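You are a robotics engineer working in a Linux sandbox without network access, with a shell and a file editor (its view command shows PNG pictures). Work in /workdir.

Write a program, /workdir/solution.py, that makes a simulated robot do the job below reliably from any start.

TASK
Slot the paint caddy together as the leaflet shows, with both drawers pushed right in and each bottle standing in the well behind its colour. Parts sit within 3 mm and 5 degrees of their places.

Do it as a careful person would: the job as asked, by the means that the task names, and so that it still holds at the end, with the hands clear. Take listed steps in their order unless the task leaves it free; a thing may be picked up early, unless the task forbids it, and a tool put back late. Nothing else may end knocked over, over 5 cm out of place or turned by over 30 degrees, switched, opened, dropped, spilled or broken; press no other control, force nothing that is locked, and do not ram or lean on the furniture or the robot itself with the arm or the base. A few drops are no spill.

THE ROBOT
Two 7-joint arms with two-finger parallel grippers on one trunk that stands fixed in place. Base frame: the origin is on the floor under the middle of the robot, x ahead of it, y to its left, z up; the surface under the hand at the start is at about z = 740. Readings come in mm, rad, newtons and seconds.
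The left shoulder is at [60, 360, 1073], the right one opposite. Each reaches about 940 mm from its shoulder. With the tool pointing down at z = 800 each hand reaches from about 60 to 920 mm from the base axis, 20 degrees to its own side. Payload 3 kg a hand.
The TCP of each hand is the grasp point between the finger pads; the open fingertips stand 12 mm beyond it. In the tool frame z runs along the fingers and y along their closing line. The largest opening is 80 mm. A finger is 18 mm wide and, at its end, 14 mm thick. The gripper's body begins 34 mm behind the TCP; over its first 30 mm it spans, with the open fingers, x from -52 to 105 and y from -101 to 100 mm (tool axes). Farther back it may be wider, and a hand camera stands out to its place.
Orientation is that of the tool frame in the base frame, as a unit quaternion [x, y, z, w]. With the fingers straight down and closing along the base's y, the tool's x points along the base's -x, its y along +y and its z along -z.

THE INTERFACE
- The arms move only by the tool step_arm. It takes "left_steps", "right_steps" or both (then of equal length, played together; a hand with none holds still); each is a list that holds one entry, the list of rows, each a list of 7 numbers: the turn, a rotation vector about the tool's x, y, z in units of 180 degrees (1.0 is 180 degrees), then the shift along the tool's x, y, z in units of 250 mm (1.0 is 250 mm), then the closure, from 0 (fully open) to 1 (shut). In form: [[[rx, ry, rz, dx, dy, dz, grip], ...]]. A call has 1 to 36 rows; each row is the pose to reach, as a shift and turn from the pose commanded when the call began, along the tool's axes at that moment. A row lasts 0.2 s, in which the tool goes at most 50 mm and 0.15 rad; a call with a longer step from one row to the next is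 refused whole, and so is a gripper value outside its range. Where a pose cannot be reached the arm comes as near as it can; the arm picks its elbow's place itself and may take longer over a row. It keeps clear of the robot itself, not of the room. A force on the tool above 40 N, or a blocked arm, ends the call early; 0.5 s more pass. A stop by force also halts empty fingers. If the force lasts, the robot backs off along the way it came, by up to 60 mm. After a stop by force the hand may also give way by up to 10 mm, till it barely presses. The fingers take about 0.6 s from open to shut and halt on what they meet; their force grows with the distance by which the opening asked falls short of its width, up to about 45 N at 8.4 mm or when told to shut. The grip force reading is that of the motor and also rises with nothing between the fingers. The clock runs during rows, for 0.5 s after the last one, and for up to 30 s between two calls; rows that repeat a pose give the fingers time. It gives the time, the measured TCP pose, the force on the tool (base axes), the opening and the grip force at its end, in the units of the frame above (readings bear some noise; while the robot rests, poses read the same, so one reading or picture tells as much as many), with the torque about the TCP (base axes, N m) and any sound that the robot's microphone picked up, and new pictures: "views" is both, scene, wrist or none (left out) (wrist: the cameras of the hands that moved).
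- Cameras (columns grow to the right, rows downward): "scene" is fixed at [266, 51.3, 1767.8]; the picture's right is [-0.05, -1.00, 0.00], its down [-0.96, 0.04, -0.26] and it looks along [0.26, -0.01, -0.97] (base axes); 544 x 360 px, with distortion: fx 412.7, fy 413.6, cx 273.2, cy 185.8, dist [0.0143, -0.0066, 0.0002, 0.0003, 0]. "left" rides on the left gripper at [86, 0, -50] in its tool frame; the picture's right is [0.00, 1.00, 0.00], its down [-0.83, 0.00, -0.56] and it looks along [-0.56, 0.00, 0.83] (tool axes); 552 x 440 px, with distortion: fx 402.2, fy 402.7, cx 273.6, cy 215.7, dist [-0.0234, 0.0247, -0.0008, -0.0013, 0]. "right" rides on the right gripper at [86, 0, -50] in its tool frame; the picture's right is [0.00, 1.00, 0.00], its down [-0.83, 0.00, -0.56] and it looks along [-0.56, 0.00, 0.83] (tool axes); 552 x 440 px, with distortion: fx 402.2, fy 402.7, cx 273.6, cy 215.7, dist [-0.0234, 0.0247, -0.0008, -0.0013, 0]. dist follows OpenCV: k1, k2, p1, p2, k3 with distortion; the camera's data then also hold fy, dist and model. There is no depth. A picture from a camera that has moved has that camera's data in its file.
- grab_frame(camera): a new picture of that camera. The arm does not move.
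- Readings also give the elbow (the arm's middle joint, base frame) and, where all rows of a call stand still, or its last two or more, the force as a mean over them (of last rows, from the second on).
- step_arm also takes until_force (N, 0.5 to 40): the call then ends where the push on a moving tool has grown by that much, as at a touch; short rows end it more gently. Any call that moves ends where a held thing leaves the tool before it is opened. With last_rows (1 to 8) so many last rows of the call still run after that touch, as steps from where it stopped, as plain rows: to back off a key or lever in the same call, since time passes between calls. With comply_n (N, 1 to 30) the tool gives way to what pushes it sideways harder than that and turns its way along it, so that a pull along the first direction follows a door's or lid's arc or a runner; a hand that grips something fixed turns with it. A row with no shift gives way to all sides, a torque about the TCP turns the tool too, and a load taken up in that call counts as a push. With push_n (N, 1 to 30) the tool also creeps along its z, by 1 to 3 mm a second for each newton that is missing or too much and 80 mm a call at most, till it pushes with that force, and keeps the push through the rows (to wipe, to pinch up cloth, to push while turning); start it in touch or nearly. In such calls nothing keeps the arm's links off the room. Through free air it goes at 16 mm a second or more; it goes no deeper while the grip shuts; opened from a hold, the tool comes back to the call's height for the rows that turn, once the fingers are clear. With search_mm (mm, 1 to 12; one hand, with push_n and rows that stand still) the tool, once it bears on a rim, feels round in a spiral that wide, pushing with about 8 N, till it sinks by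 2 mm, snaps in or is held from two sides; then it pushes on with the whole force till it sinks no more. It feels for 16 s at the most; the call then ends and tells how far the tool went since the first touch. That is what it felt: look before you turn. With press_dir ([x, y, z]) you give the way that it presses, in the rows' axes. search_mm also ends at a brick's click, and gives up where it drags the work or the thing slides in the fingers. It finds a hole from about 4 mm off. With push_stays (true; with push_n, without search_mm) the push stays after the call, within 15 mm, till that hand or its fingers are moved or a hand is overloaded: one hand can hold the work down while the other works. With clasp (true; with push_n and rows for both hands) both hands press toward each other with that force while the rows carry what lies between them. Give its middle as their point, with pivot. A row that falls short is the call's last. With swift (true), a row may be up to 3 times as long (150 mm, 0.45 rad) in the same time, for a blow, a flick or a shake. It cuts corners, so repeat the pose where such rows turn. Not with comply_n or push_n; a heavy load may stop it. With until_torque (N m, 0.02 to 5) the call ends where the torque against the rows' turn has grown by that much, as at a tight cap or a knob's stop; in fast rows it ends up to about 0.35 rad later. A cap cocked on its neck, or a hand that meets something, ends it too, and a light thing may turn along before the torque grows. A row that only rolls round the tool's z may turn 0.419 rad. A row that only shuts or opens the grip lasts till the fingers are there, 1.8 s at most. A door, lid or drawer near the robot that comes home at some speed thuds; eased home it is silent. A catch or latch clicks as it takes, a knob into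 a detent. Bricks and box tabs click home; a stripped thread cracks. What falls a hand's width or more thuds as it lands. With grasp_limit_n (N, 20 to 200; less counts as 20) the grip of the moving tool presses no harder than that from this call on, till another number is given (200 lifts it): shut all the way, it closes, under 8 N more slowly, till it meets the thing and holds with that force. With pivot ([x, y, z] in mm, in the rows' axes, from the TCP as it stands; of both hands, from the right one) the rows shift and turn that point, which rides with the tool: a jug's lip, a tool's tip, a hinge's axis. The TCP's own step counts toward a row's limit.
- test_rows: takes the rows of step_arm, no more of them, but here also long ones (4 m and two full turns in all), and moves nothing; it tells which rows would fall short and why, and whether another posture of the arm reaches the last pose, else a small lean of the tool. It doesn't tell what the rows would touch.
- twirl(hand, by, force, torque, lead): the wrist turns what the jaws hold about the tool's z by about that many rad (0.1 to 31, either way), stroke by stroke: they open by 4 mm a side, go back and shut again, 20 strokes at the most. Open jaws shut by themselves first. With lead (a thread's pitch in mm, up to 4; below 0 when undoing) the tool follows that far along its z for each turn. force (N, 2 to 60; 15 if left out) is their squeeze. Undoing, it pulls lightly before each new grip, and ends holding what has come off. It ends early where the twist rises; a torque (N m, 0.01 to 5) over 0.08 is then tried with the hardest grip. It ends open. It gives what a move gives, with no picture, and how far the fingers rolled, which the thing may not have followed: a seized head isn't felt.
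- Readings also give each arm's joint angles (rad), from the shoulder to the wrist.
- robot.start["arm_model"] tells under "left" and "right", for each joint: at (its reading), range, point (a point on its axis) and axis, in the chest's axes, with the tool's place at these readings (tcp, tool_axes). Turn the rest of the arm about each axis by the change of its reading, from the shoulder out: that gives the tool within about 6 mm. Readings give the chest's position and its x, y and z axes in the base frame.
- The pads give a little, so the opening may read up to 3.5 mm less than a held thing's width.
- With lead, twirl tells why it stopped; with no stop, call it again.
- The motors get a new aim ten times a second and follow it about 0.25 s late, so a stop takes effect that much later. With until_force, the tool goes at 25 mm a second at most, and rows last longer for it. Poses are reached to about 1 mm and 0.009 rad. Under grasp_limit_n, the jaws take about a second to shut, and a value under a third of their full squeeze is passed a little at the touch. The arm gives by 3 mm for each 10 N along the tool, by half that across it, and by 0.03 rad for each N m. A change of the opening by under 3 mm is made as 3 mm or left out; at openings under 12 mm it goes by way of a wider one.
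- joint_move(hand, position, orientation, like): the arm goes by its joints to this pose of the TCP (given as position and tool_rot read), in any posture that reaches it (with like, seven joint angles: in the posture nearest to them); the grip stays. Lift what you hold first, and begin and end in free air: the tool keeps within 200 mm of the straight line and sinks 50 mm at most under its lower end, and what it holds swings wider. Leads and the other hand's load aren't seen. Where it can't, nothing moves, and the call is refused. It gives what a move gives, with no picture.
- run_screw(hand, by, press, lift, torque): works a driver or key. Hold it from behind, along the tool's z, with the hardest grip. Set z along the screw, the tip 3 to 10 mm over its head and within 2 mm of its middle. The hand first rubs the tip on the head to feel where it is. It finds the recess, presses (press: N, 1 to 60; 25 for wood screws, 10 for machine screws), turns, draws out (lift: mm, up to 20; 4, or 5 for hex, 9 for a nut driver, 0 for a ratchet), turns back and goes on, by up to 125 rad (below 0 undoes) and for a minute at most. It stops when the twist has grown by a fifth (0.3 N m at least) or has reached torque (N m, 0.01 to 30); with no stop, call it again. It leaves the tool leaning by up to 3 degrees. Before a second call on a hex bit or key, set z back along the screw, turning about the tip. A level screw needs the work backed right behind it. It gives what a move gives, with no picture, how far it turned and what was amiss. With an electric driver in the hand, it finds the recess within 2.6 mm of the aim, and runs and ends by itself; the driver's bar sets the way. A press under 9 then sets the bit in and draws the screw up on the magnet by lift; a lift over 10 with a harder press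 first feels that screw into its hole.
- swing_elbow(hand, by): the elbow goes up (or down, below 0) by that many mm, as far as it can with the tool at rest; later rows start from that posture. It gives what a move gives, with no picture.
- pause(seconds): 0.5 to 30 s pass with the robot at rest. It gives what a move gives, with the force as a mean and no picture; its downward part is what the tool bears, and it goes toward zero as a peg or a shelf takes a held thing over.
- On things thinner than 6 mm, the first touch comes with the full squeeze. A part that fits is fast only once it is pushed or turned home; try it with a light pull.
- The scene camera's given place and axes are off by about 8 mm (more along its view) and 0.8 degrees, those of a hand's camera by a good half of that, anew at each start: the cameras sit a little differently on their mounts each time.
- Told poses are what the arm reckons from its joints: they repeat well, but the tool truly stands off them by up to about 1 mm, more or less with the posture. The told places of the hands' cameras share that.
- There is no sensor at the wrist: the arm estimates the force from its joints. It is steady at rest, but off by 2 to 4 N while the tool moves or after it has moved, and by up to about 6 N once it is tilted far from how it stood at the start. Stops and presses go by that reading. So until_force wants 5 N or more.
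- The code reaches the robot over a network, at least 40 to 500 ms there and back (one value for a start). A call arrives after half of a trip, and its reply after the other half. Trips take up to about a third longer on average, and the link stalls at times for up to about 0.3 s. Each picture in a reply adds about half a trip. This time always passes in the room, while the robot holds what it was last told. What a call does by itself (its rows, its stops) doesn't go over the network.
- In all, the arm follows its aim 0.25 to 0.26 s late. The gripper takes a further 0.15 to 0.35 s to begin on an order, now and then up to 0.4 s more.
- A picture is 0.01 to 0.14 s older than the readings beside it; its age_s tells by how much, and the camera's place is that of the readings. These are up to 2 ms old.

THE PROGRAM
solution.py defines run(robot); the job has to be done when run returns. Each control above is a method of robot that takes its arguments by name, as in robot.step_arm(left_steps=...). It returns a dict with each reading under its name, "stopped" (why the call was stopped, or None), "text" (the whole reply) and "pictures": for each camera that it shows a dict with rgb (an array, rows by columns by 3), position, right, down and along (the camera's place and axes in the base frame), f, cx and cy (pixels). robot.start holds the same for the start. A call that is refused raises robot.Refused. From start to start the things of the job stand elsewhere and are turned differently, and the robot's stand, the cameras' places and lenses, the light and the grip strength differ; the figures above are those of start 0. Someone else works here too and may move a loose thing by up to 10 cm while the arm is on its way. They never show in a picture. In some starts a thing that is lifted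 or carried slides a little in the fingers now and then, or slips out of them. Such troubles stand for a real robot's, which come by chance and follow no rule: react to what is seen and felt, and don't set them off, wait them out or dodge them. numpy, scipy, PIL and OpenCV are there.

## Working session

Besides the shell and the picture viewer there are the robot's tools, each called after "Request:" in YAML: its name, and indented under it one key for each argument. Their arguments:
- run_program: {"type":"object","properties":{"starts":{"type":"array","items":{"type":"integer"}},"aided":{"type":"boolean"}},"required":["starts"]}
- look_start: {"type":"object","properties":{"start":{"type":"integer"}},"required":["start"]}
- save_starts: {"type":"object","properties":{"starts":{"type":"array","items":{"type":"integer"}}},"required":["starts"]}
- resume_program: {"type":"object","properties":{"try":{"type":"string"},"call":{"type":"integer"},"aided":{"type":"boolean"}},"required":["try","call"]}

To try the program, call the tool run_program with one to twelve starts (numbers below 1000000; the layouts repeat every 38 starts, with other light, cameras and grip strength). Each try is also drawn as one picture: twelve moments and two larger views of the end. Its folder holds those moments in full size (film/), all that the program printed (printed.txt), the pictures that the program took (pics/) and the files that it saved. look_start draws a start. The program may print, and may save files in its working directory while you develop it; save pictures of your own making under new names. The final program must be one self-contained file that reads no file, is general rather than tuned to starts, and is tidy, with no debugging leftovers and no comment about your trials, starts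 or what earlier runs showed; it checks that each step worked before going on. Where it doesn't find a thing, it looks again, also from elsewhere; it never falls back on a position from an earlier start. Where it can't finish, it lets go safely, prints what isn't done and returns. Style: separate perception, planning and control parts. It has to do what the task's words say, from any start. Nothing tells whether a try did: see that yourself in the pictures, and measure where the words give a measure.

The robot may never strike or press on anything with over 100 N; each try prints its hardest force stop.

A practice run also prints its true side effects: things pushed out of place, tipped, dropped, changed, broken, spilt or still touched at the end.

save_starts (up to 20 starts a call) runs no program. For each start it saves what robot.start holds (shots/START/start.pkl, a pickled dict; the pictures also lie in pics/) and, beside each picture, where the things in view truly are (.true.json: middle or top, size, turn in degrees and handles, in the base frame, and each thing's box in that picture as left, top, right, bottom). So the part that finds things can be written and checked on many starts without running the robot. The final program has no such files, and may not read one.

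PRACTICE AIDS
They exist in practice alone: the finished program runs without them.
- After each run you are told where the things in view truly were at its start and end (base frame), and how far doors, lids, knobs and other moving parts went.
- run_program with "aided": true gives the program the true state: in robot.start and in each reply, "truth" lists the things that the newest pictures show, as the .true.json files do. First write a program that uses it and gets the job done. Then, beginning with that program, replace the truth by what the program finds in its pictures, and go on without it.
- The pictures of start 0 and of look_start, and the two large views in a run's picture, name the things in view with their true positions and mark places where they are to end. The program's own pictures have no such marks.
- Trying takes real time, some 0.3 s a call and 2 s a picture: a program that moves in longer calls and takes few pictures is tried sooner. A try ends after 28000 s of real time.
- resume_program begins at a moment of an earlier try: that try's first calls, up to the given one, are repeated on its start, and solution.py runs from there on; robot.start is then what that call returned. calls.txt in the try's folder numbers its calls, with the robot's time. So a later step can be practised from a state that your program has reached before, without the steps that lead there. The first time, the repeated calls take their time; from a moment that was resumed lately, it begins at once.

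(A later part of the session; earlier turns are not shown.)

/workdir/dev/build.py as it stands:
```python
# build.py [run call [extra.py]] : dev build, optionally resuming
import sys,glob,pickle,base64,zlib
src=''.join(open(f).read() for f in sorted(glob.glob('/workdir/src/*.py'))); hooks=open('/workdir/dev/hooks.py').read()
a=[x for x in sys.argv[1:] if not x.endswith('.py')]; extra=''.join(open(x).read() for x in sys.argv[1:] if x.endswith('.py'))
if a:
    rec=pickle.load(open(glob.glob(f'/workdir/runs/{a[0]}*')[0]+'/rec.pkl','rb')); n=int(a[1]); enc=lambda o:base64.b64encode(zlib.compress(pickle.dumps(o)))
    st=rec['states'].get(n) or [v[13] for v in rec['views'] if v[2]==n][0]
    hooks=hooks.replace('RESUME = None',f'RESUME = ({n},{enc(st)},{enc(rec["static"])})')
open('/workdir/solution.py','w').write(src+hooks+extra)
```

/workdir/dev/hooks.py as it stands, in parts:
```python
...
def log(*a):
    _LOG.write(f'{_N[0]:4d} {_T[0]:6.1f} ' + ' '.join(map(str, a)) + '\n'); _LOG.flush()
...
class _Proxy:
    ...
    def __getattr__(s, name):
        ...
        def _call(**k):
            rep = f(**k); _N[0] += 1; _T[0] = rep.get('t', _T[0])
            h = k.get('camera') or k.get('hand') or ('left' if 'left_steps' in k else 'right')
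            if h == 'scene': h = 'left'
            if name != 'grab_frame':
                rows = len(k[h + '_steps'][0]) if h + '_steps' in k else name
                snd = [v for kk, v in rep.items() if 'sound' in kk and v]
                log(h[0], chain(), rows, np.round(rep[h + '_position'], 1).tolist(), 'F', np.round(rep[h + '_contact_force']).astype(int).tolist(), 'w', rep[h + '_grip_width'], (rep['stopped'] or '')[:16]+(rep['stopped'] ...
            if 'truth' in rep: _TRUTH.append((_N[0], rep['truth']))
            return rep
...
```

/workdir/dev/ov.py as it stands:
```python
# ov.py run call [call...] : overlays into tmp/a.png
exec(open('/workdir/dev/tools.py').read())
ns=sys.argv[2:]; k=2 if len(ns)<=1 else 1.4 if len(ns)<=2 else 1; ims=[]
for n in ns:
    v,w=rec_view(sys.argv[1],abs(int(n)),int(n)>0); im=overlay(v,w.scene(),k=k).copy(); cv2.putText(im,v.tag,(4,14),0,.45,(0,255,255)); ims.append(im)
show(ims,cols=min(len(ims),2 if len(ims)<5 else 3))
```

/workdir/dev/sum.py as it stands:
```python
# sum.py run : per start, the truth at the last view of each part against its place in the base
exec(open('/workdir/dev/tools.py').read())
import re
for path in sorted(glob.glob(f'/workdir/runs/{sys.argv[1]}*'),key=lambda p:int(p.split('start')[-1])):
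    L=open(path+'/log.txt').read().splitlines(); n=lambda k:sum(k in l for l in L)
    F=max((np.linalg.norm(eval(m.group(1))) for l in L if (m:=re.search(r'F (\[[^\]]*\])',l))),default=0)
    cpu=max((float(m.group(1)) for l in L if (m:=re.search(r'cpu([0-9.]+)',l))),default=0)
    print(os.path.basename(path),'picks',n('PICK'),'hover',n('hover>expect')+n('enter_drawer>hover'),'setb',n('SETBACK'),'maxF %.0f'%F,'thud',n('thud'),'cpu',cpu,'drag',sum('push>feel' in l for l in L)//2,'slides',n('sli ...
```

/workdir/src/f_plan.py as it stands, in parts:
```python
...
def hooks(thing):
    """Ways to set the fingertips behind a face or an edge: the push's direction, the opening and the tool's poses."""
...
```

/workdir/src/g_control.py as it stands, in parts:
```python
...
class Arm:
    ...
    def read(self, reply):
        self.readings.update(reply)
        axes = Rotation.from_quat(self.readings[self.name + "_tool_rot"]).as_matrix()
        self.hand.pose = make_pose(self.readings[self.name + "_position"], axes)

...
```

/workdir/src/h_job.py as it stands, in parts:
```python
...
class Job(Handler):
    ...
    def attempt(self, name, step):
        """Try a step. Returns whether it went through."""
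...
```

Request:
run_program:
  starts: [16,17,18,19,20,21,22,23]
  aided: true

```text
start 16: the program ran to its end; ended at 626 s after 360 calls; force stops 0; side effects: none; picture: runs/022_start16/film.png
truly, at the start (base frame, mm): slotted caddy base middle [667.0, -29.0, 748.0], turned 16.0 degrees; short upright panel middle [584.0, 208.0, 778.0], turned -75.0 degrees; short upright panel middle [625.0, 219.0, 778.0], turned -75.0 degrees; short upright panel middle [666.0, 230.0, 778.0], turned -75.0 degrees; long back panel middle [706.0, 240.0, 778.0], turned -75.0 degrees; caddy top middle [816.0, -339.0, 751.0], turned -35.0 degrees; small caddy drawer middle [581.0, -157.0, 761.0], turned 86.0 degrees; small caddy drawer middle [571.0, -313.0, 761.0], turned -110.0 degrees; sealed red wash middle [780.0, -145.0, 779.0], turned -26.0 degrees; sealed green wash middle [792.0, -28.0, 779.0], turned 140.0 degrees; sealed blue wash middle [724.0, -148.0, 779.0], turned -175.0 degrees; panel holder middle [645.0, 224.0, 748.0], turned -75.0 degrees; pink mould half middle [580.0, 460.0, 749.0], turned -97.0 degrees; clamp bar middle [680.0, 425.0, 745.0], turned -87.0 degrees
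truly, at the end (base frame, mm): slotted caddy base middle [663.0, 22.0, 748.0], turned -75.0 degrees; short upright panel middle [660.0, 22.0, 778.0], turned -165.0 degrees; short upright panel middle [643.0, 85.0, 778.0], turned 15.0 degrees; short upright panel middle [677.0, -42.0, 778.0], turned 15.0 degrees; long back panel middle [696.0, 31.0, 778.0], turned -75.0 degrees; caddy top middle [664.0, 23.0, 812.0], turned -75.0 degrees; small caddy drawer middle [669.0, -10.0, 777.0], turned -75.0 degrees; sealed red wash middle [650.0, 59.0, 849.0], turned 78.0 degrees; sealed green wash middle [660.0, 22.0, 848.0], turned 68.0 degrees; sealed blue wash middle [670.0, -15.0, 849.0], turned -11.0 degrees; pink mould half middle [580.0, 460.0, 749.0], turned -97.0 degrees; model barrel middle [475.0, -665.0, 752.0], turned -90.0 degrees; figurine middle [565.0, -655.0, 753.0], turned -75.0 degrees; mould clamp base middle [625.0, 640.0, 774.0], turned -90.0 degrees; clamp bar middle [680.0, 425.0, 745.0], turned -87.0 degrees; brown box left front ear middle [464.0, -765.0, 741.0], turned to -0.0 degrees (shut 90.0, open 0.0)
truly, parts that move: brown box left front ear turns from 90 (shut) to 0 (open) degrees: -0 at the start, -0 to -0 on the way, -0 at the end
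top: the top has slipped out of the fingers
top: the base is not to be seen
top: the top has been moved
The caddy is put together.

start 17: the program ran to its end; ended at 497 s after 285 calls; force stops 0; side effects: none; picture: runs/022_start17/film.png
truly, at the start (base frame, mm): slotted caddy base middle [655.0, -26.0, 748.0], turned -115.0 degrees; short upright panel middle [593.0, 174.0, 778.0], turned -64.0 degrees; short upright panel middle [631.0, 192.0, 778.0], turned -64.0 degrees; short upright panel middle [668.0, 210.0, 778.0], turned -64.0 degrees; long back panel middle [706.0, 229.0, 778.0], turned -64.0 degrees; caddy top middle [713.0, -205.0, 751.0], turned 92.0 degrees; small caddy drawer middle [561.0, -177.0, 761.0], turned -17.0 degrees; small caddy drawer middle [603.0, -269.0, 761.0], turned -78.0 degrees; sealed red wash middle [465.0, -289.0, 779.0], turned -127.0 degrees; sealed green wash middle [422.0, 134.0, 779.0], turned -85.0 degrees; sealed blue wash middle [466.0, -153.0, 779.0], turned -34.0 degrees; panel holder middle [649.0, 201.0, 748.0], turned -64.0 degrees; clamp bar middle [680.0, 425.0, 745.0], turned -87.0 degrees; pink mould half middle [580.0, 460.0, 749.0], turned -97.0 degrees; sealed casting stone tub middle [950.0, 305.0, 813.0], turned -98.0 degrees
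truly, at the end (base frame, mm): slotted caddy base middle [585.0, -21.0, 748.0], turned -120.0 degrees; short upright panel middle [581.0, -19.0, 778.0], turned -30.0 degrees; short upright panel middle [614.0, 38.0, 778.0], turned -30.0 degrees; short upright panel middle [548.0, -76.0, 778.0], turned -30.0 degrees; long back panel middle [614.0, -38.0, 778.0], turned -120.0 degrees; caddy top middle [585.0, -21.0, 812.0], turned -120.0 degrees; small caddy drawer middle [566.0, -48.0, 777.0], turned -120.0 degrees; small caddy drawer middle [599.0, 9.0, 777.0], turned -120.0 degrees; sealed red wash middle [602.0, 14.0, 848.0], turned -66.0 degrees; sealed green wash middle [582.0, -19.0, 848.0], turned -24.0 degrees; sealed blue wash middle [563.0, -52.0, 848.0], turned -82.0 degrees; pink mould half middle [580.0, 460.0, 749.0], turned -97.0 degrees; model barrel middle [475.0, -665.0, 752.0], turned -90.0 degrees; figurine middle [565.0, -655.0, 753.0], turned -75.0 degrees; mould clamp base middle [625.0, 640.0, 774.0], turned -90.0 degrees; clamp bar middle [680.0, 425.0, 745.0], turned -87.0 degrees
truly, parts that move: brown box left front ear turns from 90 (shut) to 0 (open) degrees: -0 at the start, -0 to -0 on the way, -0 at the end; brown box left back ear turns from 90 (shut) to 0 (open) degrees: 0 at the start, 0 to 0 on the way, 0 at the end; brown box left side turns from 90 (shut) to 0 (open) degrees: -0 at the start, -0 to -0 on the way, -0 at the end
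The caddy is put together.

start 18: the program ran to its end; ended at 592 s after 301 calls; force stops 0; side effects: none; picture: runs/022_start18/film.png
truly, at the start (base frame, mm): slotted caddy base middle [622.0, -44.0, 748.0], turned -3.0 degrees; short upright panel middle [605.0, 221.0, 778.0], turned -99.0 degrees; short upright panel middle [647.0, 214.0, 778.0], turned -99.0 degrees; short upright panel middle [688.0, 207.0, 778.0], turned -99.0 degrees; long back panel middle [730.0, 201.0, 778.0], turned -99.0 degrees; caddy top middle [770.0, -317.0, 751.0], turned 2.0 degrees; small caddy drawer middle [605.0, -175.0, 761.0], turned 11.0 degrees; small caddy drawer middle [591.0, -270.0, 761.0], turned -70.0 degrees; sealed red wash middle [801.0, -73.0, 779.0], turned -77.0 degrees; sealed green wash middle [816.0, 54.0, 779.0], turned 13.0 degrees; sealed blue wash middle [743.0, -93.0, 779.0], turned -95.0 degrees; panel holder middle [667.0, 211.0, 748.0], turned -99.0 degrees; pink mould half middle [630.0, 460.0, 749.0], turned -97.0 degrees; clamp bar middle [730.0, 425.0, 745.0], turned -87.0 degrees; sealed casting stone tub middle [1000.0, 305.0, 813.0], turned -98.0 degrees; figurine middle [615.0, -655.0, 753.0], turned -75.0 degrees
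truly, at the end (base frame, mm): slotted caddy base middle [626.0, -23.0, 748.0], turned -104.0 degrees; short upright panel middle [638.0, 42.0, 778.0], turned -14.0 degrees; short upright panel middle [607.0, -86.0, 778.0], turned -14.0 degrees; long back panel middle [658.0, -31.0, 778.0], turned -104.0 degrees; caddy top middle [627.0, -23.0, 812.0], turned -104.0 degrees; sealed red wash middle [632.0, 15.0, 848.0], turned 171.0 degrees; sealed green wash middle [623.0, -22.0, 848.0], turned -75.0 degrees; sealed blue wash middle [614.0, -59.0, 848.0], turned 60.0 degrees; model barrel middle [525.0, -665.0, 752.0], turned -90.0 degrees; pink mould half middle [630.0, 460.0, 749.0], turned -97.0 degrees; figurine middle [615.0, -655.0, 753.0], turned -75.0 degrees
red bottle: the right hand did not get where it was sent
red bottle: the right hand did not get where it was sent
The caddy is put together.

start 19: the program ran to its end; ended at 467 s after 268 calls; force stops 0; side effects: none; picture: runs/022_start19/film.png
truly, at the start (base frame, mm): slotted caddy base middle [700.0, -13.0, 748.0], turned -120.0 degrees; short upright panel middle [552.0, 228.0, 778.0], turned -95.0 degrees; short upright panel middle [594.0, 224.0, 778.0], turned -95.0 degrees; short upright panel middle [636.0, 220.0, 778.0], turned -95.0 degrees; long back panel middle [678.0, 216.0, 778.0], turned -95.0 degrees; caddy top middle [739.0, -313.0, 751.0], turned 102.0 degrees; small caddy drawer middle [548.0, -186.0, 761.0], turned -168.0 degrees; small caddy drawer middle [565.0, -279.0, 761.0], turned -70.0 degrees; sealed red wash middle [748.0, 124.0, 779.0], turned 172.0 degrees; sealed green wash middle [577.0, -67.0, 779.0], turned -131.0 degrees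; sealed blue wash middle [800.0, -138.0, 779.0], turned -73.0 degrees; panel holder middle [615.0, 222.0, 748.0], turned -95.0 degrees; pink mould half middle [580.0, 460.0, 749.0], turned -97.0 degrees; clamp bar middle [680.0, 425.0, 745.0], turned -87.0 degrees; paint caddy leaflet middle [929.0, -30.0, 873.0], turned -90.0 degrees; sealed casting stone tub middle [950.0, 305.0, 813.0], turned -98.0 degrees
truly, at the end (base frame, mm): slotted caddy base middle [486.0, 85.0, 748.0], turned -43.0 degrees; short upright panel middle [483.0, 82.0, 778.0], turned 46.0 degrees; short upright panel middle [435.0, 127.0, 778.0], turned 47.0 degrees; short upright panel middle [531.0, 37.0, 778.0], turned -133.0 degrees; caddy top middle [486.0, 85.0, 812.0], turned -43.0 degrees; small caddy drawer middle [459.0, 105.0, 777.0], turned -43.0 degrees; small caddy drawer middle [508.0, 60.0, 777.0], turned -43.0 degrees; sealed red wash middle [456.0, 108.0, 848.0], turned 124.0 degrees; sealed green wash middle [484.0, 82.0, 848.0], turned 20.0 degrees; sealed blue wash middle [512.0, 56.0, 848.0], turned -87.0 degrees; pink mould half middle [580.0, 460.0, 749.0], turned -97.0 degrees; model barrel middle [475.0, -665.0, 752.0], turned -90.0 degrees; figurine middle [565.0, -655.0, 753.0], turned -75.0 degrees; mould clamp base middle [625.0, 640.0, 774.0], turned -90.0 degrees; clamp bar middle [680.0, 425.0, 745.0], turned -87.0 degrees; brown box left front ear middle [464.0, -764.0, 741.0], turned to -0.0 degrees (shut 90.0, open 0.0)
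truly, parts that move: brown box left front ear turns from 90 (shut) to 0 (open) degrees: -0 at the start, -0 to -0 on the way, -0 at the end
The caddy is put together.

start 20: the program ran to its end; ended at 511 s after 247 calls; force stops 0; side effects: none; picture: runs/022_start20/film.png
truly, at the start (base frame, mm): slotted caddy base middle [716.0, -43.0, 748.0], turned 83.0 degrees; short upright panel middle [618.0, 132.0, 778.0], turned -91.0 degrees; short upright panel middle [660.0, 131.0, 778.0], turned -91.0 degrees; short upright panel middle [702.0, 130.0, 778.0], turned -91.0 degrees; long back panel middle [744.0, 129.0, 778.0], turned -91.0 degrees; caddy top middle [778.0, -334.0, 751.0], turned 80.0 degrees; small caddy drawer middle [507.0, -169.0, 761.0], turned -158.0 degrees; small caddy drawer middle [707.0, -183.0, 761.0], turned -102.0 degrees; sealed red wash middle [567.0, -58.0, 779.0], turned 33.0 degrees; sealed green wash middle [818.0, 229.0, 779.0], turned 14.0 degrees; sealed blue wash middle [521.0, 8.0, 779.0], turned -33.0 degrees; panel holder middle [681.0, 131.0, 748.0], turned -91.0 degrees; pink mould half middle [630.0, 460.0, 749.0], turned -97.0 degrees; clamp bar middle [730.0, 425.0, 745.0], turned -87.0 degrees
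truly, at the end (base frame, mm): slotted caddy base middle [719.0, -59.0, 748.0], turned -89.0 degrees; short upright panel middle [717.0, -126.0, 778.0], turned 1.0 degrees; caddy top middle [778.0, -334.0, 751.0], turned 80.0 degrees; small caddy drawer middle [507.0, -169.0, 761.0], turned -158.0 degrees; small caddy drawer middle [634.0, -218.0, 761.0], turned -112.0 degrees; sealed red wash middle [575.0, -275.0, 779.0], turned -52.0 degrees; sealed green wash middle [347.0, -16.0, 752.0], turned 122.0 degrees; model barrel middle [525.0, -665.0, 752.0], turned -90.0 degrees; pink mould half middle [630.0, 460.0, 749.0], turned -97.0 degrees; figurine middle [615.0, -655.0, 753.0], turned -75.0 degrees
placing of the base: the drawer has been moved
back panel: the back panel has slipped out of the fingers
back panel: the other hand did not get hold of the back panel
back panel: the left hand did not get where it was sent
back panel: the right hand did not get where it was sent
back panel: the right hand did not get where it was sent
back panel: the right hand did not get where it was sent
back panel: the right hand did not get where it was sent
back panel: the right hand did not get where it was sent
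putting away: the right hand did not get where it was sent
letting go: the green bottle has slipped out of the fingers
withdrawing: the green bottle has slipped out of the fingers
Not done: back panel, top, first drawer, second drawer, blue bottle, green bottle, red bottle, last check

start 21: the program ran to its end; ended at 580 s after 288 calls; force stops 0; side effects: none; picture: runs/022_start21/film.png
truly, at the start (base frame, mm): slotted caddy base middle [586.0, 3.0, 748.0], turned 31.0 degrees; short upright panel middle [555.0, 242.0, 778.0], turned -111.0 degrees; short upright panel middle [595.0, 227.0, 778.0], turned -111.0 degrees; short upright panel middle [634.0, 212.0, 778.0], turned -111.0 degrees; long back panel middle [673.0, 196.0, 778.0], turned -111.0 degrees; caddy top middle [774.0, -256.0, 751.0], turned -100.0 degrees; small caddy drawer middle [518.0, -175.0, 761.0], turned -83.0 degrees; small caddy drawer middle [655.0, -159.0, 761.0], turned 16.0 degrees; sealed red wash middle [746.0, -127.0, 779.0], turned -156.0 degrees; sealed green wash middle [835.0, 8.0, 779.0], turned 169.0 degrees; sealed blue wash middle [832.0, -58.0, 779.0], turned 69.0 degrees; panel holder middle [614.0, 219.0, 748.0], turned -111.0 degrees; pink mould half middle [630.0, 460.0, 749.0], turned -97.0 degrees; clamp bar middle [730.0, 425.0, 745.0], turned -87.0 degrees; sealed casting stone tub middle [1000.0, 305.0, 813.0], turned -98.0 degrees
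truly, at the end (base frame, mm): slotted caddy base middle [585.0, 19.0, 748.0], turned -89.0 degrees; short upright panel middle [579.0, 84.0, 778.0], turned 1.0 degrees; long back panel middle [618.0, 20.0, 778.0], turned -89.0 degrees; caddy top middle [585.0, 19.0, 812.0], turned -89.0 degrees; small caddy drawer middle [582.0, -14.0, 777.0], turned -89.0 degrees; small caddy drawer middle [581.0, 52.0, 777.0], turned -89.0 degrees; sealed red wash middle [581.0, 57.0, 848.0], turned -65.0 degrees; sealed green wash middle [582.0, 19.0, 848.0], turned 102.0 degrees; sealed blue wash middle [582.0, -19.0, 848.0], turned 40.0 degrees; model barrel middle [525.0, -665.0, 752.0], turned -90.0 degrees; pink mould half middle [630.0, 460.0, 749.0], turned -97.0 degrees; figurine middle [615.0, -655.0, 753.0], turned -75.0 degrees
truly, parts that move: brown box left lid wing turns from 90 (shut) to 0 (open) degrees: 0 at the start, 0 to 0 on the way, 0 at the end
top: the fingers did not get hold of the top
first drawer: the drawer has slipped out of the fingers
The caddy is put together.

start 22: the program ran to its end; ended at 249 s after 160 calls; force stops 0; side effects: none; picture: runs/022_start22/film.png
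truly, at the start (base frame, mm): slotted caddy base middle [753.0, -116.0, 748.0], turned -157.0 degrees; short upright panel middle [686.0, 111.0, 778.0], turned -74.0 degrees; short upright panel middle [727.0, 122.0, 778.0], turned -74.0 degrees; short upright panel middle [767.0, 133.0, 778.0], turned -74.0 degrees; long back panel middle [808.0, 145.0, 778.0], turned -74.0 degrees; caddy top middle [791.0, -335.0, 751.0], turned -100.0 degrees; small caddy drawer middle [669.0, -251.0, 761.0], turned -82.0 degrees; small caddy drawer middle [539.0, -326.0, 761.0], turned -95.0 degrees; sealed red wash middle [456.0, -178.0, 779.0], turned 147.0 degrees; sealed green wash middle [585.0, 2.0, 779.0], turned -49.0 degrees; sealed blue wash middle [856.0, -219.0, 779.0], turned -170.0 degrees; panel holder middle [747.0, 128.0, 748.0], turned -74.0 degrees; clamp bar middle [730.0, 375.0, 745.0], turned -87.0 degrees; pink mould half middle [630.0, 410.0, 749.0], turned -97.0 degrees; sealed casting stone tub middle [1000.0, 255.0, 813.0], turned -98.0 degrees; paint caddy leaflet middle [979.0, -80.0, 873.0], turned -90.0 degrees
truly, at the end (base frame, mm): slotted caddy base middle [658.0, -79.0, 748.0], turned -121.0 degrees; short upright panel middle [655.0, -77.0, 778.0], turned -30.0 degrees; short upright panel middle [689.0, -21.0, 778.0], turned -31.0 degrees; short upright panel middle [621.0, -134.0, 778.0], turned -31.0 degrees; long back panel middle [809.0, 142.0, 783.0], turned -73.0 degrees; caddy top middle [791.0, -335.0, 751.0], turned -100.0 degrees; small caddy drawer middle [669.0, -251.0, 761.0], turned -82.0 degrees; small caddy drawer middle [539.0, -326.0, 761.0], turned -95.0 degrees; sealed green wash middle [549.0, 199.0, 779.0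], turned -51.0 degrees; sealed blue wash middle [856.0, -219.0, 779.0], turned -170.0 degrees; pink mould half middle [630.0, 410.0, 749.0], turned -97.0 degrees; model barrel middle [525.0, -715.0, 752.0], turned -90.0 degrees; mould clamp base middle [675.0, 590.0, 774.0], turned -90.0 degrees
back panel: the left hand did not get where it was sent
back panel: the left hand did not get where it was sent
back panel: the way to the place of the back panel is not free
back panel: the way to the place of the back panel is not free
back panel: the way to the place of the back panel is not free
back panel: the way to the place of the back panel is not free
back panel: the way to the place of the back panel is not free
back panel: the way to the place of the back panel is not free
putting away: the way to the place of the back panel is not free
Not done: back panel, top, first drawer, second drawer, blue bottle, green bottle, red bottle, last check

start 23: the program ran to its end; ended at 497 s after 291 calls; force stops 0; side effects: none; picture: runs/022_start23/film.png
truly, at the start (base frame, mm): slotted caddy base middle [700.0, -83.0, 748.0], turned -92.0 degrees; short upright panel middle [571.0, 89.0, 778.0], turned -56.0 degrees; short upright panel middle [605.0, 112.0, 778.0], turned -56.0 degrees; short upright panel middle [640.0, 136.0, 778.0], turned -56.0 degrees; long back panel middle [675.0, 159.0, 778.0], turned -56.0 degrees; caddy top middle [785.0, -310.0, 751.0], turned 90.0 degrees; small caddy drawer middle [549.0, -218.0, 761.0], turned -127.0 degrees; small caddy drawer middle [644.0, -338.0, 761.0], turned -141.0 degrees; sealed red wash middle [845.0, -143.0, 779.0], turned 93.0 degrees; sealed green wash middle [609.0,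 -17.0, 779.0], turned 133.0 degrees; sealed blue wash middle [643.0, -213.0, 779.0], turned -23.0 degrees; panel holder middle [623.0, 124.0, 748.0], turned -56.0 degrees; pink mould half middle [630.0, 410.0, 749.0], turned -97.0 degrees; clamp bar middle [730.0, 375.0, 745.0], turned -87.0 degrees; sealed casting stone tub middle [1000.0, 255.0, 813.0], turned -98.0 degrees
truly, at the end (base frame, mm): slotted caddy base middle [502.0, -82.0, 748.0], turned -119.0 degrees; short upright panel middle [531.0, -23.0, 778.0], turned -29.0 degrees; short upright panel middle [467.0, -138.0, 778.0], turned -29.0 degrees; long back panel middle [532.0, -98.0, 778.0], turned -119.0 degrees; caddy top middle [503.0, -82.0, 812.0], turned -119.0 degrees; small caddy drawer middle [484.0, -109.0, 777.0], turned -119.0 degrees; small caddy drawer middle [516.0, -52.0, 777.0], turned -119.0 degrees; sealed red wash middle [517.0, -47.0, 849.0], turned -73.0 degrees; sealed green wash middle [499.0, -80.0, 849.0], turned 156.0 degrees; sealed blue wash middle [482.0, -114.0, 849.0], turned -65.0 degrees; pink mould half middle [630.0, 410.0, 749.0], turned -97.0 degrees; model barrel middle [525.0, -715.0, 752.0], turned -90.0 degrees; mould clamp base middle [675.0, 590.0, 774.0], turned -90.0 degrees
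The caddy is put together.
```

```bash
cd /workdir && sed -i "s/r'F (\\\\\[/r' F (\\\\[/" dev/sum.py; python dev/sum.py 022; cat > dev/sb.sh <<'E'
#!/bin/bash
# sb.sh run before [max] : lines before each setback
grep -v "= push" /workdir/runs/$1*/log.txt | grep -m ${3:-9} -B$2 SETBACK | sed -E 's/fit_short_panel>|fit_part>|fetch>|fit_drawer>|fit_bottle>|attempt>| cpu0\.[0-9]|panel //g; s/  +/ /g' | cut -c1-${4:-190}
E
chmod +x dev/sb.sh; dev/sb.sh 022_start22 9 3; echo; dev/sb.sh 022_start18 7
```

```text
022_start16 picks 15 hover 15 setb 3 maxF 4 thud 0 cpu 0.8 drag 0 slides 1 bad confirm 0
022_start17 picks 12 hover 12 setb 0 maxF 5 thud 0 cpu 0.4 drag 0 slides 1 bad confirm 0
022_start18 picks 12 hover 12 setb 2 maxF 5 thud 0 cpu 0.7 drag 0 slides 1 bad confirm 0
022_start19 picks 11 hover 12 setb 0 maxF 5 thud 0 cpu 0.4 drag 0 slides 1 bad confirm 0
022_start20 picks 9 hover 4 setb 12 maxF 7 thud 0 cpu 0.4 drag 1 slides 1 bad confirm 8
022_start21 picks 12 hover 12 setb 2 maxF 5 thud 0 cpu 0.4 drag 0 slides 1 bad confirm 0
022_start22 picks 5 hover 12 setb 9 maxF 14 thud 0 cpu 0.3 drag 0 slides 1 bad confirm 0
022_start23 picks 12 hover 12 setb 0 maxF 6 thud 0 cpu 0.5 drag 0 slides 1 bad confirm 9
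 124 203.6 l pick>grip>close_on>set_opening 2 [800.1, 170.4, 791.2] F [0, -1, 1] w 5.7 
 125 204.8 l pick>move 3 [800.1, 170.5, 803.2] F [0, -1, 0] w 5.7 
 126 206.4 l pick>lift>move 5 [799.8, 170.0, 887.2] F [-1, 0, 0] w 5.7 
 127 209.4 l hover>travel>go>move 12 [700.0, -73.3, 887.9] F [0, 0, 1] w 5.7 
 128 209.4 l LOOK slot_in>hover>expect top:1.7/0.3 base:0.3/0.1 drawer:0.5/0.2 red bottle:0.3/0.0 HELD back d=[ 0.59 0.11 -1.75] r=[ 0.2 -0.73 0.06] sup=[ 0.88 49. ] 
 129 212.6 l slot_in>line_up>move 10 [700.0, -73.9, 803.8] F [0, 0, 5] w 5.7 
 130 213.6 l slot_in>line_up>settle>move 2 [699.8, -74.5, 803.2] F [0, 0, 5] w 5.6 
 131 213.6 l LOOK slot_in>line_up base:0.6/0.3 HELD back d=[ 0.33 0.01 -6.24] r=[ 0.23 -14.15 -0.16] sup=[ 0.92 53. ] 
 132 216.1 l slot_in>line_up>move 7 [699.1, -78.7, 810.8] F [0, -1, 14] w 5.7 
 132 216.1 SETBACK slot_in>line_up>move the left hand did not get where it was sent
 132 216.1 ===== recover
 133 217.7 l recover>lift>move 5 [696.6, -79.7, 901.0] F [-1, 0, 1] w 5.7 
 133 217.7 SETBACK recover>lift>move the left hand did not get where it was sent
 133 217.7 ===== recover
 134 218.7 l recover>lift>move 2 [697.2, -80.0, 913.2] F [0, 0, 1] w 5.7 
 135 221.7 l hover>travel>go>move 12 [801.7, 167.6, 913.0] F [0, -1, 1] w 5.7 
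 136 221.7 l LOOK put_down>slot_in>hover>expect holder:0.8/0.4 base:0.7/0.3 HELD back d=[ 2.71 -0.05 0.56] r=[-0.04 0.61 0.33] sup=[ 0.76 74. ] 
 136 221.7 SETBACK put_away>put_down>slot_in>hover the way to the place of the back is not free

 265 522.0 r pick>grip>move 2 [800.9, -72.8, 844.0] F [-2, -1, 2] w 48.2 
 266 525.6 r pick>grip>feel 14 [801.4, -72.2, 791.1] F [0, -1, 0] w 48.2 
 267 525.6 r LOOK pick>grip red bottle:0.7/0.0 
 268 528.1 r pick>grip>close_on>set_opening 2 [801.5, -72.3, 790.7] F [1, -1, 2] w 23.1 
 269 529.5 r pick>move 3 [801.2, -72.6, 802.4] F [0, -1, -1] w 23.1 
 270 531.3 r pick>lift>move 5 [800.8, -72.2, 901.1] F [0, -1, 0] w 23.1 
 271 534.9 r hover>travel>go>move 26 [709.7, -26.5, 931.0] F [0, -1, -1] w 23.1 
 271 534.9 SETBACK hover>travel>go>move the right hand did not get where it was sent
 271 534.9 ===== recover
 272 535.9 r recover>lift>move 2 [710.6, -28.7, 945.4] F [-1, -2, 1] w 23.1 
 272 535.9 SETBACK recover>lift>move the right hand did not get where it was sent
```

```bash
cd /workdir && python dev/e11.py 022_start22 | head -6; python dev/ov.py 022_start22 128 131 136; sed -n '/^ 272 /,/^ 282 /p' runs/022_start18/log.txt | cut -c1-170; grep -E "^ *27[0-3]" runs/022_start18/calls.txt | cut -c1-300
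```

```text
start22 112  t>slot_in>line_up>look short panel err [ 0.  -0.2 -2.1] tilt 0.5 0 moved 1.2 lean 1.0
start22 114  t>slot_in>line_up>look short panel err [-0.1 -0.2 -2.2] tilt 0.1 1 moved 0.3 lean 1.0
start22 128  t_in>hover>expect>look back panel err [ 0.   0.6 -2.1] tilt 0.8 0 moved 0 lean 0.0
start22 131  t>slot_in>line_up>look back panel err [ 3.2 -0.1  1.7] tilt 14.2 19 moved 10.5 lean 1.0
start22 136  t_in>hover>expect>look back panel err [ 6.1 -0.4  5.9] tilt 0.8 12 moved 3.6 lean 15.0
start22 138  t_in>hover>expect>look back panel err [ 5.2 -0.1  5.9] tilt 0.7 13 moved 0.7 lean 14.0
 272  535.9 r attempt>recover>lift>move 2 [710.6, -28.7, 945.4] F [-1, -2, 1] w 23.1 
 272  535.9 SETBACK attempt>recover>lift>move the right hand did not get where it was sent
 272  535.9 ===== recover
 273  537.2 r attempt>recover>lift>move 2 [710.4, -29.2, 955.4] F [0, -1, 1] w 23.1 
 274  543.7 r set_down>travel>go>move 28 [599.8, -274.3, 902.5] F [-1, -1, -2] w 23.1 
 275  543.7 r LOOK recover>put_away>put_down>set_down HELD red bottle d=[ 0.52  0.4  -0.53] r=[-0.29 -0.25 -0.08] sup=[ 0.89 65.  ]  cpu0.0
 276  547.1 r put_away>put_down>set_down>move 11 [599.9, -274.5, 805.7] F [0, -2, 0] w 23.1 
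 277  549.1 r put_away>put_down>set_down>feel 5 [600.0, -274.7, 790.6] F [-2, -1, 5] w 23.1 
 278  551.1 r put_down>set_down>let_go>set_opening 2 [600.1, -274.6, 790.7] F [0, 0, 0] w 48.2 
 279  552.7 r put_down>set_down>lift>move 4 [600.0, -275.5, 857.6] F [1, -2, 1] w 48.2 
 280  552.7 r LOOK recover>put_away>put_down>set_down red bottle:FOUND[ 600. -275.]  cpu0.1
 281  554.4 r attempt>recover>lift>move 2 [599.9, -275.3, 857.5] F [0, -2, 1] w 48.2 
 281  554.4 ===== push
 281  554.4 ===== fit_part
 281  554.4 ===== push
 281  554.4 PICK red bottle 0.3 r w24 lean 0>0 tcp [ 0.  0. 49.]
 282  556.0 r grip>travel>go>move 4 [599.5, -275.2, 855.8] F [0, -3, 1] w 48.2 
270 531.3 s step_arm
271 534.9 s step_arm
272 535.9 s step_arm
273 537.2 s step_arm
```

View /workdir/tmp/a.png

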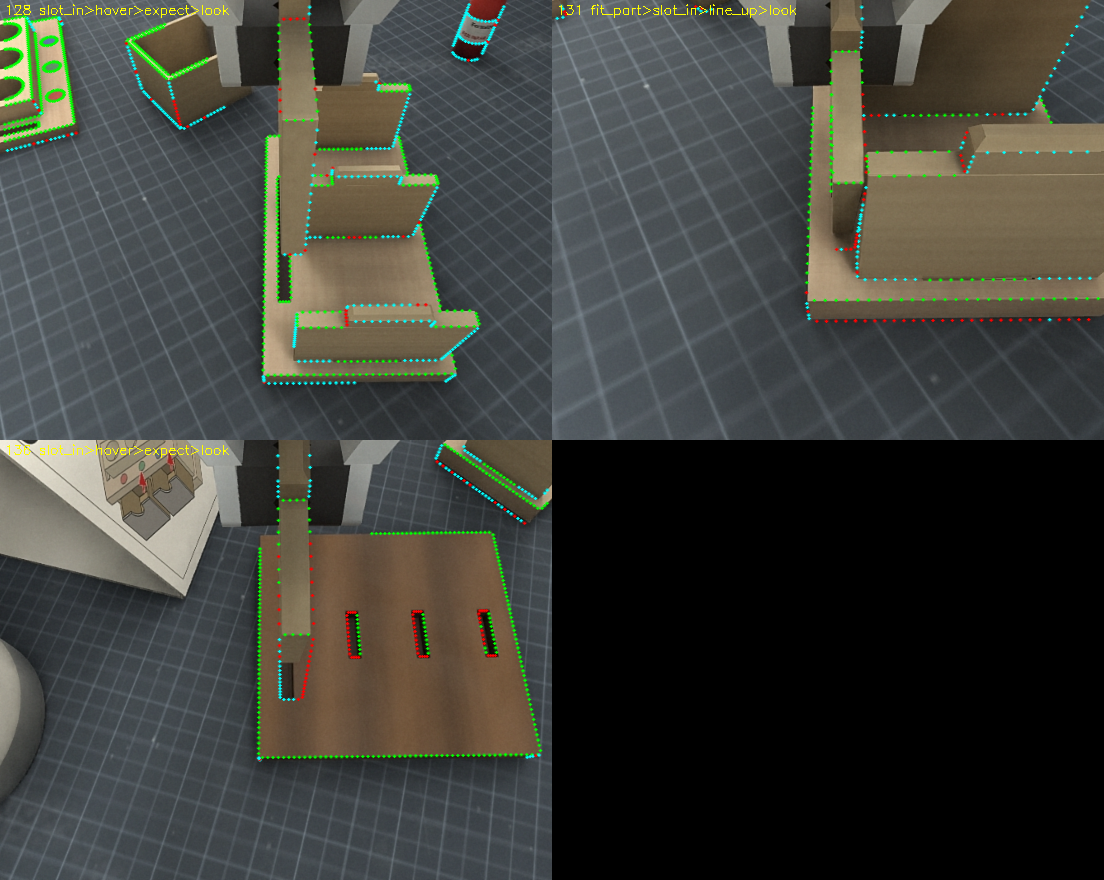

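```bash
cd /workdir && python - <<'E'
p='/workdir/dev/hooks.py'; s=open(p).read()
s=s.replace("            if 'truth' in rep: _TRUTH","""            head = rep['text'].split('t: ')[0] if name != 'grab_frame' else ''
            extra = [l for l in rep['text'].splitlines() if not l.startswith(('t:', 'left_', 'right_', 'chest', 'truth', 'picture')) and 'force on the tool changed' not in l]
            if name != 'grab_frame' and extra: log('TEXT', ' | '.join(extra)[:400], rep[h + '_joint angles'])
            if 'truth' in rep: _TRUTH""")
open(p,'w').write(s)
E
cat > tmp/x1.py <<'E'

def TEST(job):
    job.attempt('x', partial(job.fit_bottle, job.world.bottles[0])) or job.attempt('r', job.recover)
E
grep "=====" runs/022_start18/log.txt | tail -12 | head -6; python dev/build.py 022_start18 261 tmp/x1.py 2>&1 | tail -1;  dev/sb.sh 022_start20 5 5
```

```text
 225  438.2 ===== push
 243  474.4 ===== fit_part
 243  474.4 ===== push
 261  509.2 ===== fit_part
 261  509.2 ===== push
 271  534.9 ===== recover
 66 117.2 r grip>travel>go>move 22 [705.5, -183.4, 856.2] F [-2, 2, 3] w 76.0 
 67 117.2 r LOOK park>pick>grip>expect top:1.1/0.1 base:1.1/0.1 drawer:0.6/0.1 drawer:0.8/0.2 red bottle:0.5/0.1 
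 68 118.5 r park>pick>grip>move 2 [705.9, -183.1, 841.3] F [-2, 1, 1] w 76.0 
 69 122.3 r park>pick>grip>feel 16 [705.6, -182.7, 780.2] F [-1, 3, 2] w 76.0 
 70 122.3 r LOOK clear_way>park>pick>grip base:0.4/0.1 missing ['drawer']
 70 122.3 SETBACK clear_way>park>pick>grip the drawer has been moved
--
 129 236.3 l pick>grip>feel 14 [743.2, 154.5, 793.7] F [-2, 0, 0] w 23.8 
 130 236.3 l LOOK pick>grip holder:0.3/0.1 base:0.2/0.1 
 131 238.2 l pick>grip>close_on>set_opening 2 [743.1, 154.7, 793.8] F [-2, 0, 0] w 5.9 
 132 239.4 l pick>move 3 [743.1, 155.0, 806.1] F [-2, 2, -2] w 5.9 
 133 241.2 l pick>lift>move 6 [743.1, 155.4, 917.3] F [-2, 2, -2] w 0.0 stopped in row 6the held thing left the tool; the comman
 133 241.2 SETBACK pick>lift>move the back has slipped out of the fingers
--
 153 290.1 r pick>hand_over>go>move 28 [612.4, -143.6, 1112.0] F [0, 0, -1] w 23.8 
 154 292.0 r park>pick>hand_over>move 6 [613.6, -59.3, 1033.9] F [1, -1, 1] w 23.8 
 155 295.0 r park>pick>hand_over>feel 12 [615.9, -36.0, 1009.9] F [0, 0, 2] w 23.8 stopped in row 1: the force on the tool changed by as mu
 156 297.3 r park>pick>hand_over>move 8 [615.6, -153.0, 1119.8] F [-2, 2, 1] w 23.8 
 157 303.5 r hand_over>withdraw>go>move 28 [399.9, -480.1, 1078.9] F [-1, 2, 2] w 23.8 
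 157 303.5 SETBACK take_stock>park>pick>hand_over the other hand did not get hold of the back panel
 157 303.5 ===== recover
 158 307.0 l set_down>travel>go>move 14 [746.3, 225.9, 890.9] F [-1, 1, -3] w 43.3 
 158 307.0 SETBACK set_down>travel>go>move the left hand did not get where it was sent
--
 236 486.7 l park>pick>hand_over>set_opening 2 [499.0, 14.2, 984.0] F [0, 0, -2] w 42.1 
 237 488.9 l park>pick>hand_over>move 8 [499.2, 127.0, 1097.2] F [-1, 2, 0] w 42.1 
 238 493.2 l hand_over>withdraw>go>move 18 [400.4, 480.0, 1080.0] F [-1, 0, 0] w 42.1 
 239 493.2 r LOOK take_stock>park>pick>hand_over HELD green bottle d=[ 0. -0. 0.] r=[ 0. 0. -0.] sup=[ 0.39 67. ] 
 240 498.1 r set_down>travel>go>move 25 [519.4, 132.9, 925.0] F [-2, 2, 1] w 23.4 
 240 498.1 SETBACK set_down>travel>go>move the right hand did not get where it was sent
```

Request:
resume_program:
  try: "022_start18"
  call: 261
  aided: true

```text
start 18: the program ran to its end; ended at 536 s after 11 calls; force stops 0; side effects: caddy red is still touched; picture: runs/023_start18/film.png
truly, at the start (base frame, mm): slotted caddy base middle [622.0, -44.0, 748.0], turned -3.0 degrees; short upright panel middle [605.0, 221.0, 778.0], turned -99.0 degrees; short upright panel middle [647.0, 214.0, 778.0], turned -99.0 degrees; short upright panel middle [688.0, 207.0, 778.0], turned -99.0 degrees; long back panel middle [730.0, 201.0, 778.0], turned -99.0 degrees; caddy top middle [770.0, -317.0, 751.0], turned 2.0 degrees; small caddy drawer middle [605.0, -175.0, 761.0], turned 11.0 degrees; small caddy drawer middle [591.0, -270.0, 761.0], turned -70.0 degrees; sealed red wash middle [801.0, -73.0, 779.0], turned -77.0 degrees; sealed green wash middle [816.0, 54.0, 779.0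], turned 13.0 degrees; sealed blue wash middle [743.0, -93.0, 779.0], turned -95.0 degrees; panel holder middle [667.0, 211.0, 748.0], turned -99.0 degrees; pink mould half middle [630.0, 460.0, 749.0], turned -97.0 degrees; clamp bar middle [730.0, 425.0, 745.0], turned -87.0 degrees; sealed casting stone tub middle [1000.0, 305.0, 813.0], turned -98.0 degrees; figurine middle [615.0, -655.0, 753.0], turned -75.0 degrees
truly, at the end (base frame, mm): slotted caddy base middle [626.0, -23.0, 748.0], turned -104.0 degrees; short upright panel middle [607.0, -86.0, 778.0], turned -14.0 degrees; long back panel middle [659.0, -31.0, 778.0], turned -104.0 degrees; caddy top middle [627.0, -23.0, 812.0], turned -104.0 degrees; sealed red wash middle [710.0, -27.0, 935.0], turned -140.0 degrees; sealed green wash middle [623.0, -22.0, 849.0], turned -75.0 degrees; sealed blue wash middle [614.0, -59.0, 849.0], turned 60.0 degrees; paint caddy leaflet middle [979.0, -30.0, 873.0], turned -90.0 degrees; panel holder middle [667.0, 211.0, 748.0], turned -99.0 degrees; pink mould half middle [630.0, 460.0, 749.0], turned -97.0 degrees
x: the right hand did not get where it was sent
r: the right hand did not get where it was sent
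```

```bash
cd /workdir && sed -n '/^ 134 /,/^ 160 /p' runs/022_start20/log.txt | grep -v "= push" | sed -E 's/attempt>|take_stock>| cpu0\.[0-9]//g; s/  +/ /g' | cut -c1-210; python dev/ov.py 022_start20 70 139 141 145 147 151
```

```text
 134 242.6 l recover>set_opening 2 [743.1, 155.2, 917.4] F [-2, 2, -2] w 16.0 
 135 244.2 l find_missing>look_round>view_point>set_opening 2 [743.1, 155.2, 917.4] F [-2, 2, -2] w 80.0 
 136 247.5 l view_point>travel>go>move 13 [707.3, 141.6, 981.1] F [-2, 0, -2] w 80.0 
 137 247.5 l LOOK find_missing>look_round>view_point panel holder:1.7/0.2 base:0.8/0.2 missing ['back panel', 'green bottle']
 138 250.9 l view_point>travel>go>move 12 [719.6, 100.9, 981.3] F [-1, 1, -2] w 80.0 
 139 250.9 l LOOK find_missing>look_round>view_point panel holder:1.1/0.2 base:0.5/0.1 missing ['back panel', 'green bottle']
 140 256.3 l view_point>travel>go>move 22 [741.7, 167.1, 981.7] F [-2, -1, -2] w 80.0 
 141 256.3 l LOOK find_missing>look_round>view_point panel holder:0.4/0.1 base:0.2/0.1 blue bottle:0.8/0.0 missing ['back panel', 'green bottle']
 141 256.3 SPACE green bottle fallen [814.77 241.91 752.08] tilt 89.0
 141 256.3 SPACE back panel fallen [799.26 184.37 754.01] tilt 86.0
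 141 256.3 ===== park
 141 256.3 PICK back panel 6.1 l w44 lean 9>47 tcp [56. 10. 0.] r w6 lean 47>15 tcp [-42. 0. 16.]
 142 266.2 l park>pick>grip>set_opening 2 [741.6, 167.0, 981.6] F [-2, -1, -2] w 61.6 
 143 269.0 l grip>travel>go>move 11 [755.7, 217.2, 861.2] F [0, 1, 1] w 61.6 
 144 269.0 l LOOK park>pick>grip>expect panel holder:1.4/0.8 base:0.4/0.5 green bottle:0.5/0.6 back panel:1.0/0.1 
 145 270.4 l park>pick>grip>move 2 [754.1, 216.8, 846.4] F [0, 0, -1] w 61.6 
 146 275.0 l park>pick>grip>feel 20 [753.2, 214.5, 771.3] F [-2, 1, 1] w 61.6 
 147 275.0 l LOOK park>pick>grip panel holder:1.4/0.6 back panel:0.6/0.5 
 148 277.2 l pick>grip>close_on>set_opening 2 [753.2, 214.6, 771.4] F [-2, 1, 1] w 42.9 
 149 278.4 l park>pick>move 3 [753.4, 215.8, 783.4] F [-2, 2, -3] w 42.9 
 150 280.3 l park>pick>lift>move 6 [753.5, 215.5, 893.9] F [-1, 1, -1] w 42.9 
 151 283.7 l hand_over>travel>go>move 14 [527.5, 25.8, 997.6] F [0, 0, -1] w 42.9 
 152 283.7 l LOOK park>pick>hand_over HELD back panel d=[-0.58 0.06 -0.32] r=[-0.05 0.64 0.09] sup=[ 0.9 40. ] 
 153 290.1 r pick>hand_over>go>move 28 [612.4, -143.6, 1112.0] F [0, 0, -1] w 23.8 
 154 292.0 r park>pick>hand_over>move 6 [613.6, -59.3, 1033.9] F [1, -1, 1] w 23.8 
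 155 295.0 r park>pick>hand_over>feel 12 [615.9, -36.0, 1009.9] F [0, 0, 2] w 23.8 stopped in row 1: the force on the tool changed by as mu
 156 297.3 r park>pick>hand_over>move 8 [615.6, -153.0, 1119.8] F [-2, 2, 1] w 23.8 
 157 303.5 r hand_over>withdraw>go>move 28 [399.9, -480.1, 1078.9] F [-1, 2, 2] w 23.8 
 157 303.5 SETBACK park>pick>hand_over the other hand did not get hold of the back panel
 157 303.5 ===== recover
 158 307.0 l set_down>travel>go>move 14 [746.3, 225.9, 890.9] F [-1, 1, -3] w 43.3 
 158 307.0 SETBACK set_down>travel>go>move the left hand did not get where it was sent
 158 307.0 ===== recover
 159 308.0 l recover>lift>move 2 [746.3, 226.2, 893.6] F [-1, 2, -3] w 43.3 
 160 309.0 l set_down>travel>go>move 2 [752.7, 215.3, 893.8] F [-3, 1, -1] w 43.3 Traceback (most recent call last):
  File "/workdir/dev/ov.py", line 5, in <module>
    v,w=rec_view(sys.argv[1],abs(int(n)),int(n)>0); im=overlay(v,w.scene(),k=k).copy(); cv2.putText(im,v.tag,(4,14),0,.45,(0,255,255)); ims.append(im)
        ~~~~~~~~^^^^^^^^^^^^^^^^^^^^^^^^^^^^^^^^^^
  File "<string>", line 91, in rec_view
IndexError: list index out of range
```

```bash
cd /workdir && grep -A1 -B1 TEXT runs/023_start18/log.txt | tail -8 | cut -c1-700; python dev/ov.py 022_start20 -70 139 144 147 152 239
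```

```text
 270  530.8 TEXT right joints allow a turn about the tool's z of: [4.538, -1.047] [2.812, -1.349, -1.833, 1.227, -1.431, 1.196, -2.492]
 271  534.6 r hover>travel>go>move 27 [711.1, -27.4, 931.5] F [-1, -2, 0] w 23.1 
 271  534.6 TEXT right hand out of reach, approached as far as the arm can: row 15 (row 15: joint 1 at its end (1 is at the shoulder); short by 9.0 mm and 0.07 rad) | right joints allow a turn about the tool's z of: [3.316, -2.269] [2.857, -1.4, -1.607, 1.318, -1.517, 1.628, -1.244]
 271  534.6 SETBACK hover>travel>go>move the right hand did not get where it was sent
--
 272  535.6 r attempt>recover>lift>move 2 [711.3, -28.0, 945.4] F [-2, 0, 0] w 23.1 
 272  535.6 TEXT right hand out of reach, approached as far as the arm can: row 1 (row 1: joint 1 at its end (1 is at the shoulder); short by 11.0 mm and 0.0 rad) | right joints allow a turn about the tool's z of: [3.316, -2.269] [2.859, -1.381, -1.597, 1.311, -1.503, 1.644, -1.243]
 272  535.6 SETBACK attempt>recover>lift>move the right hand did not get where it was sent
```

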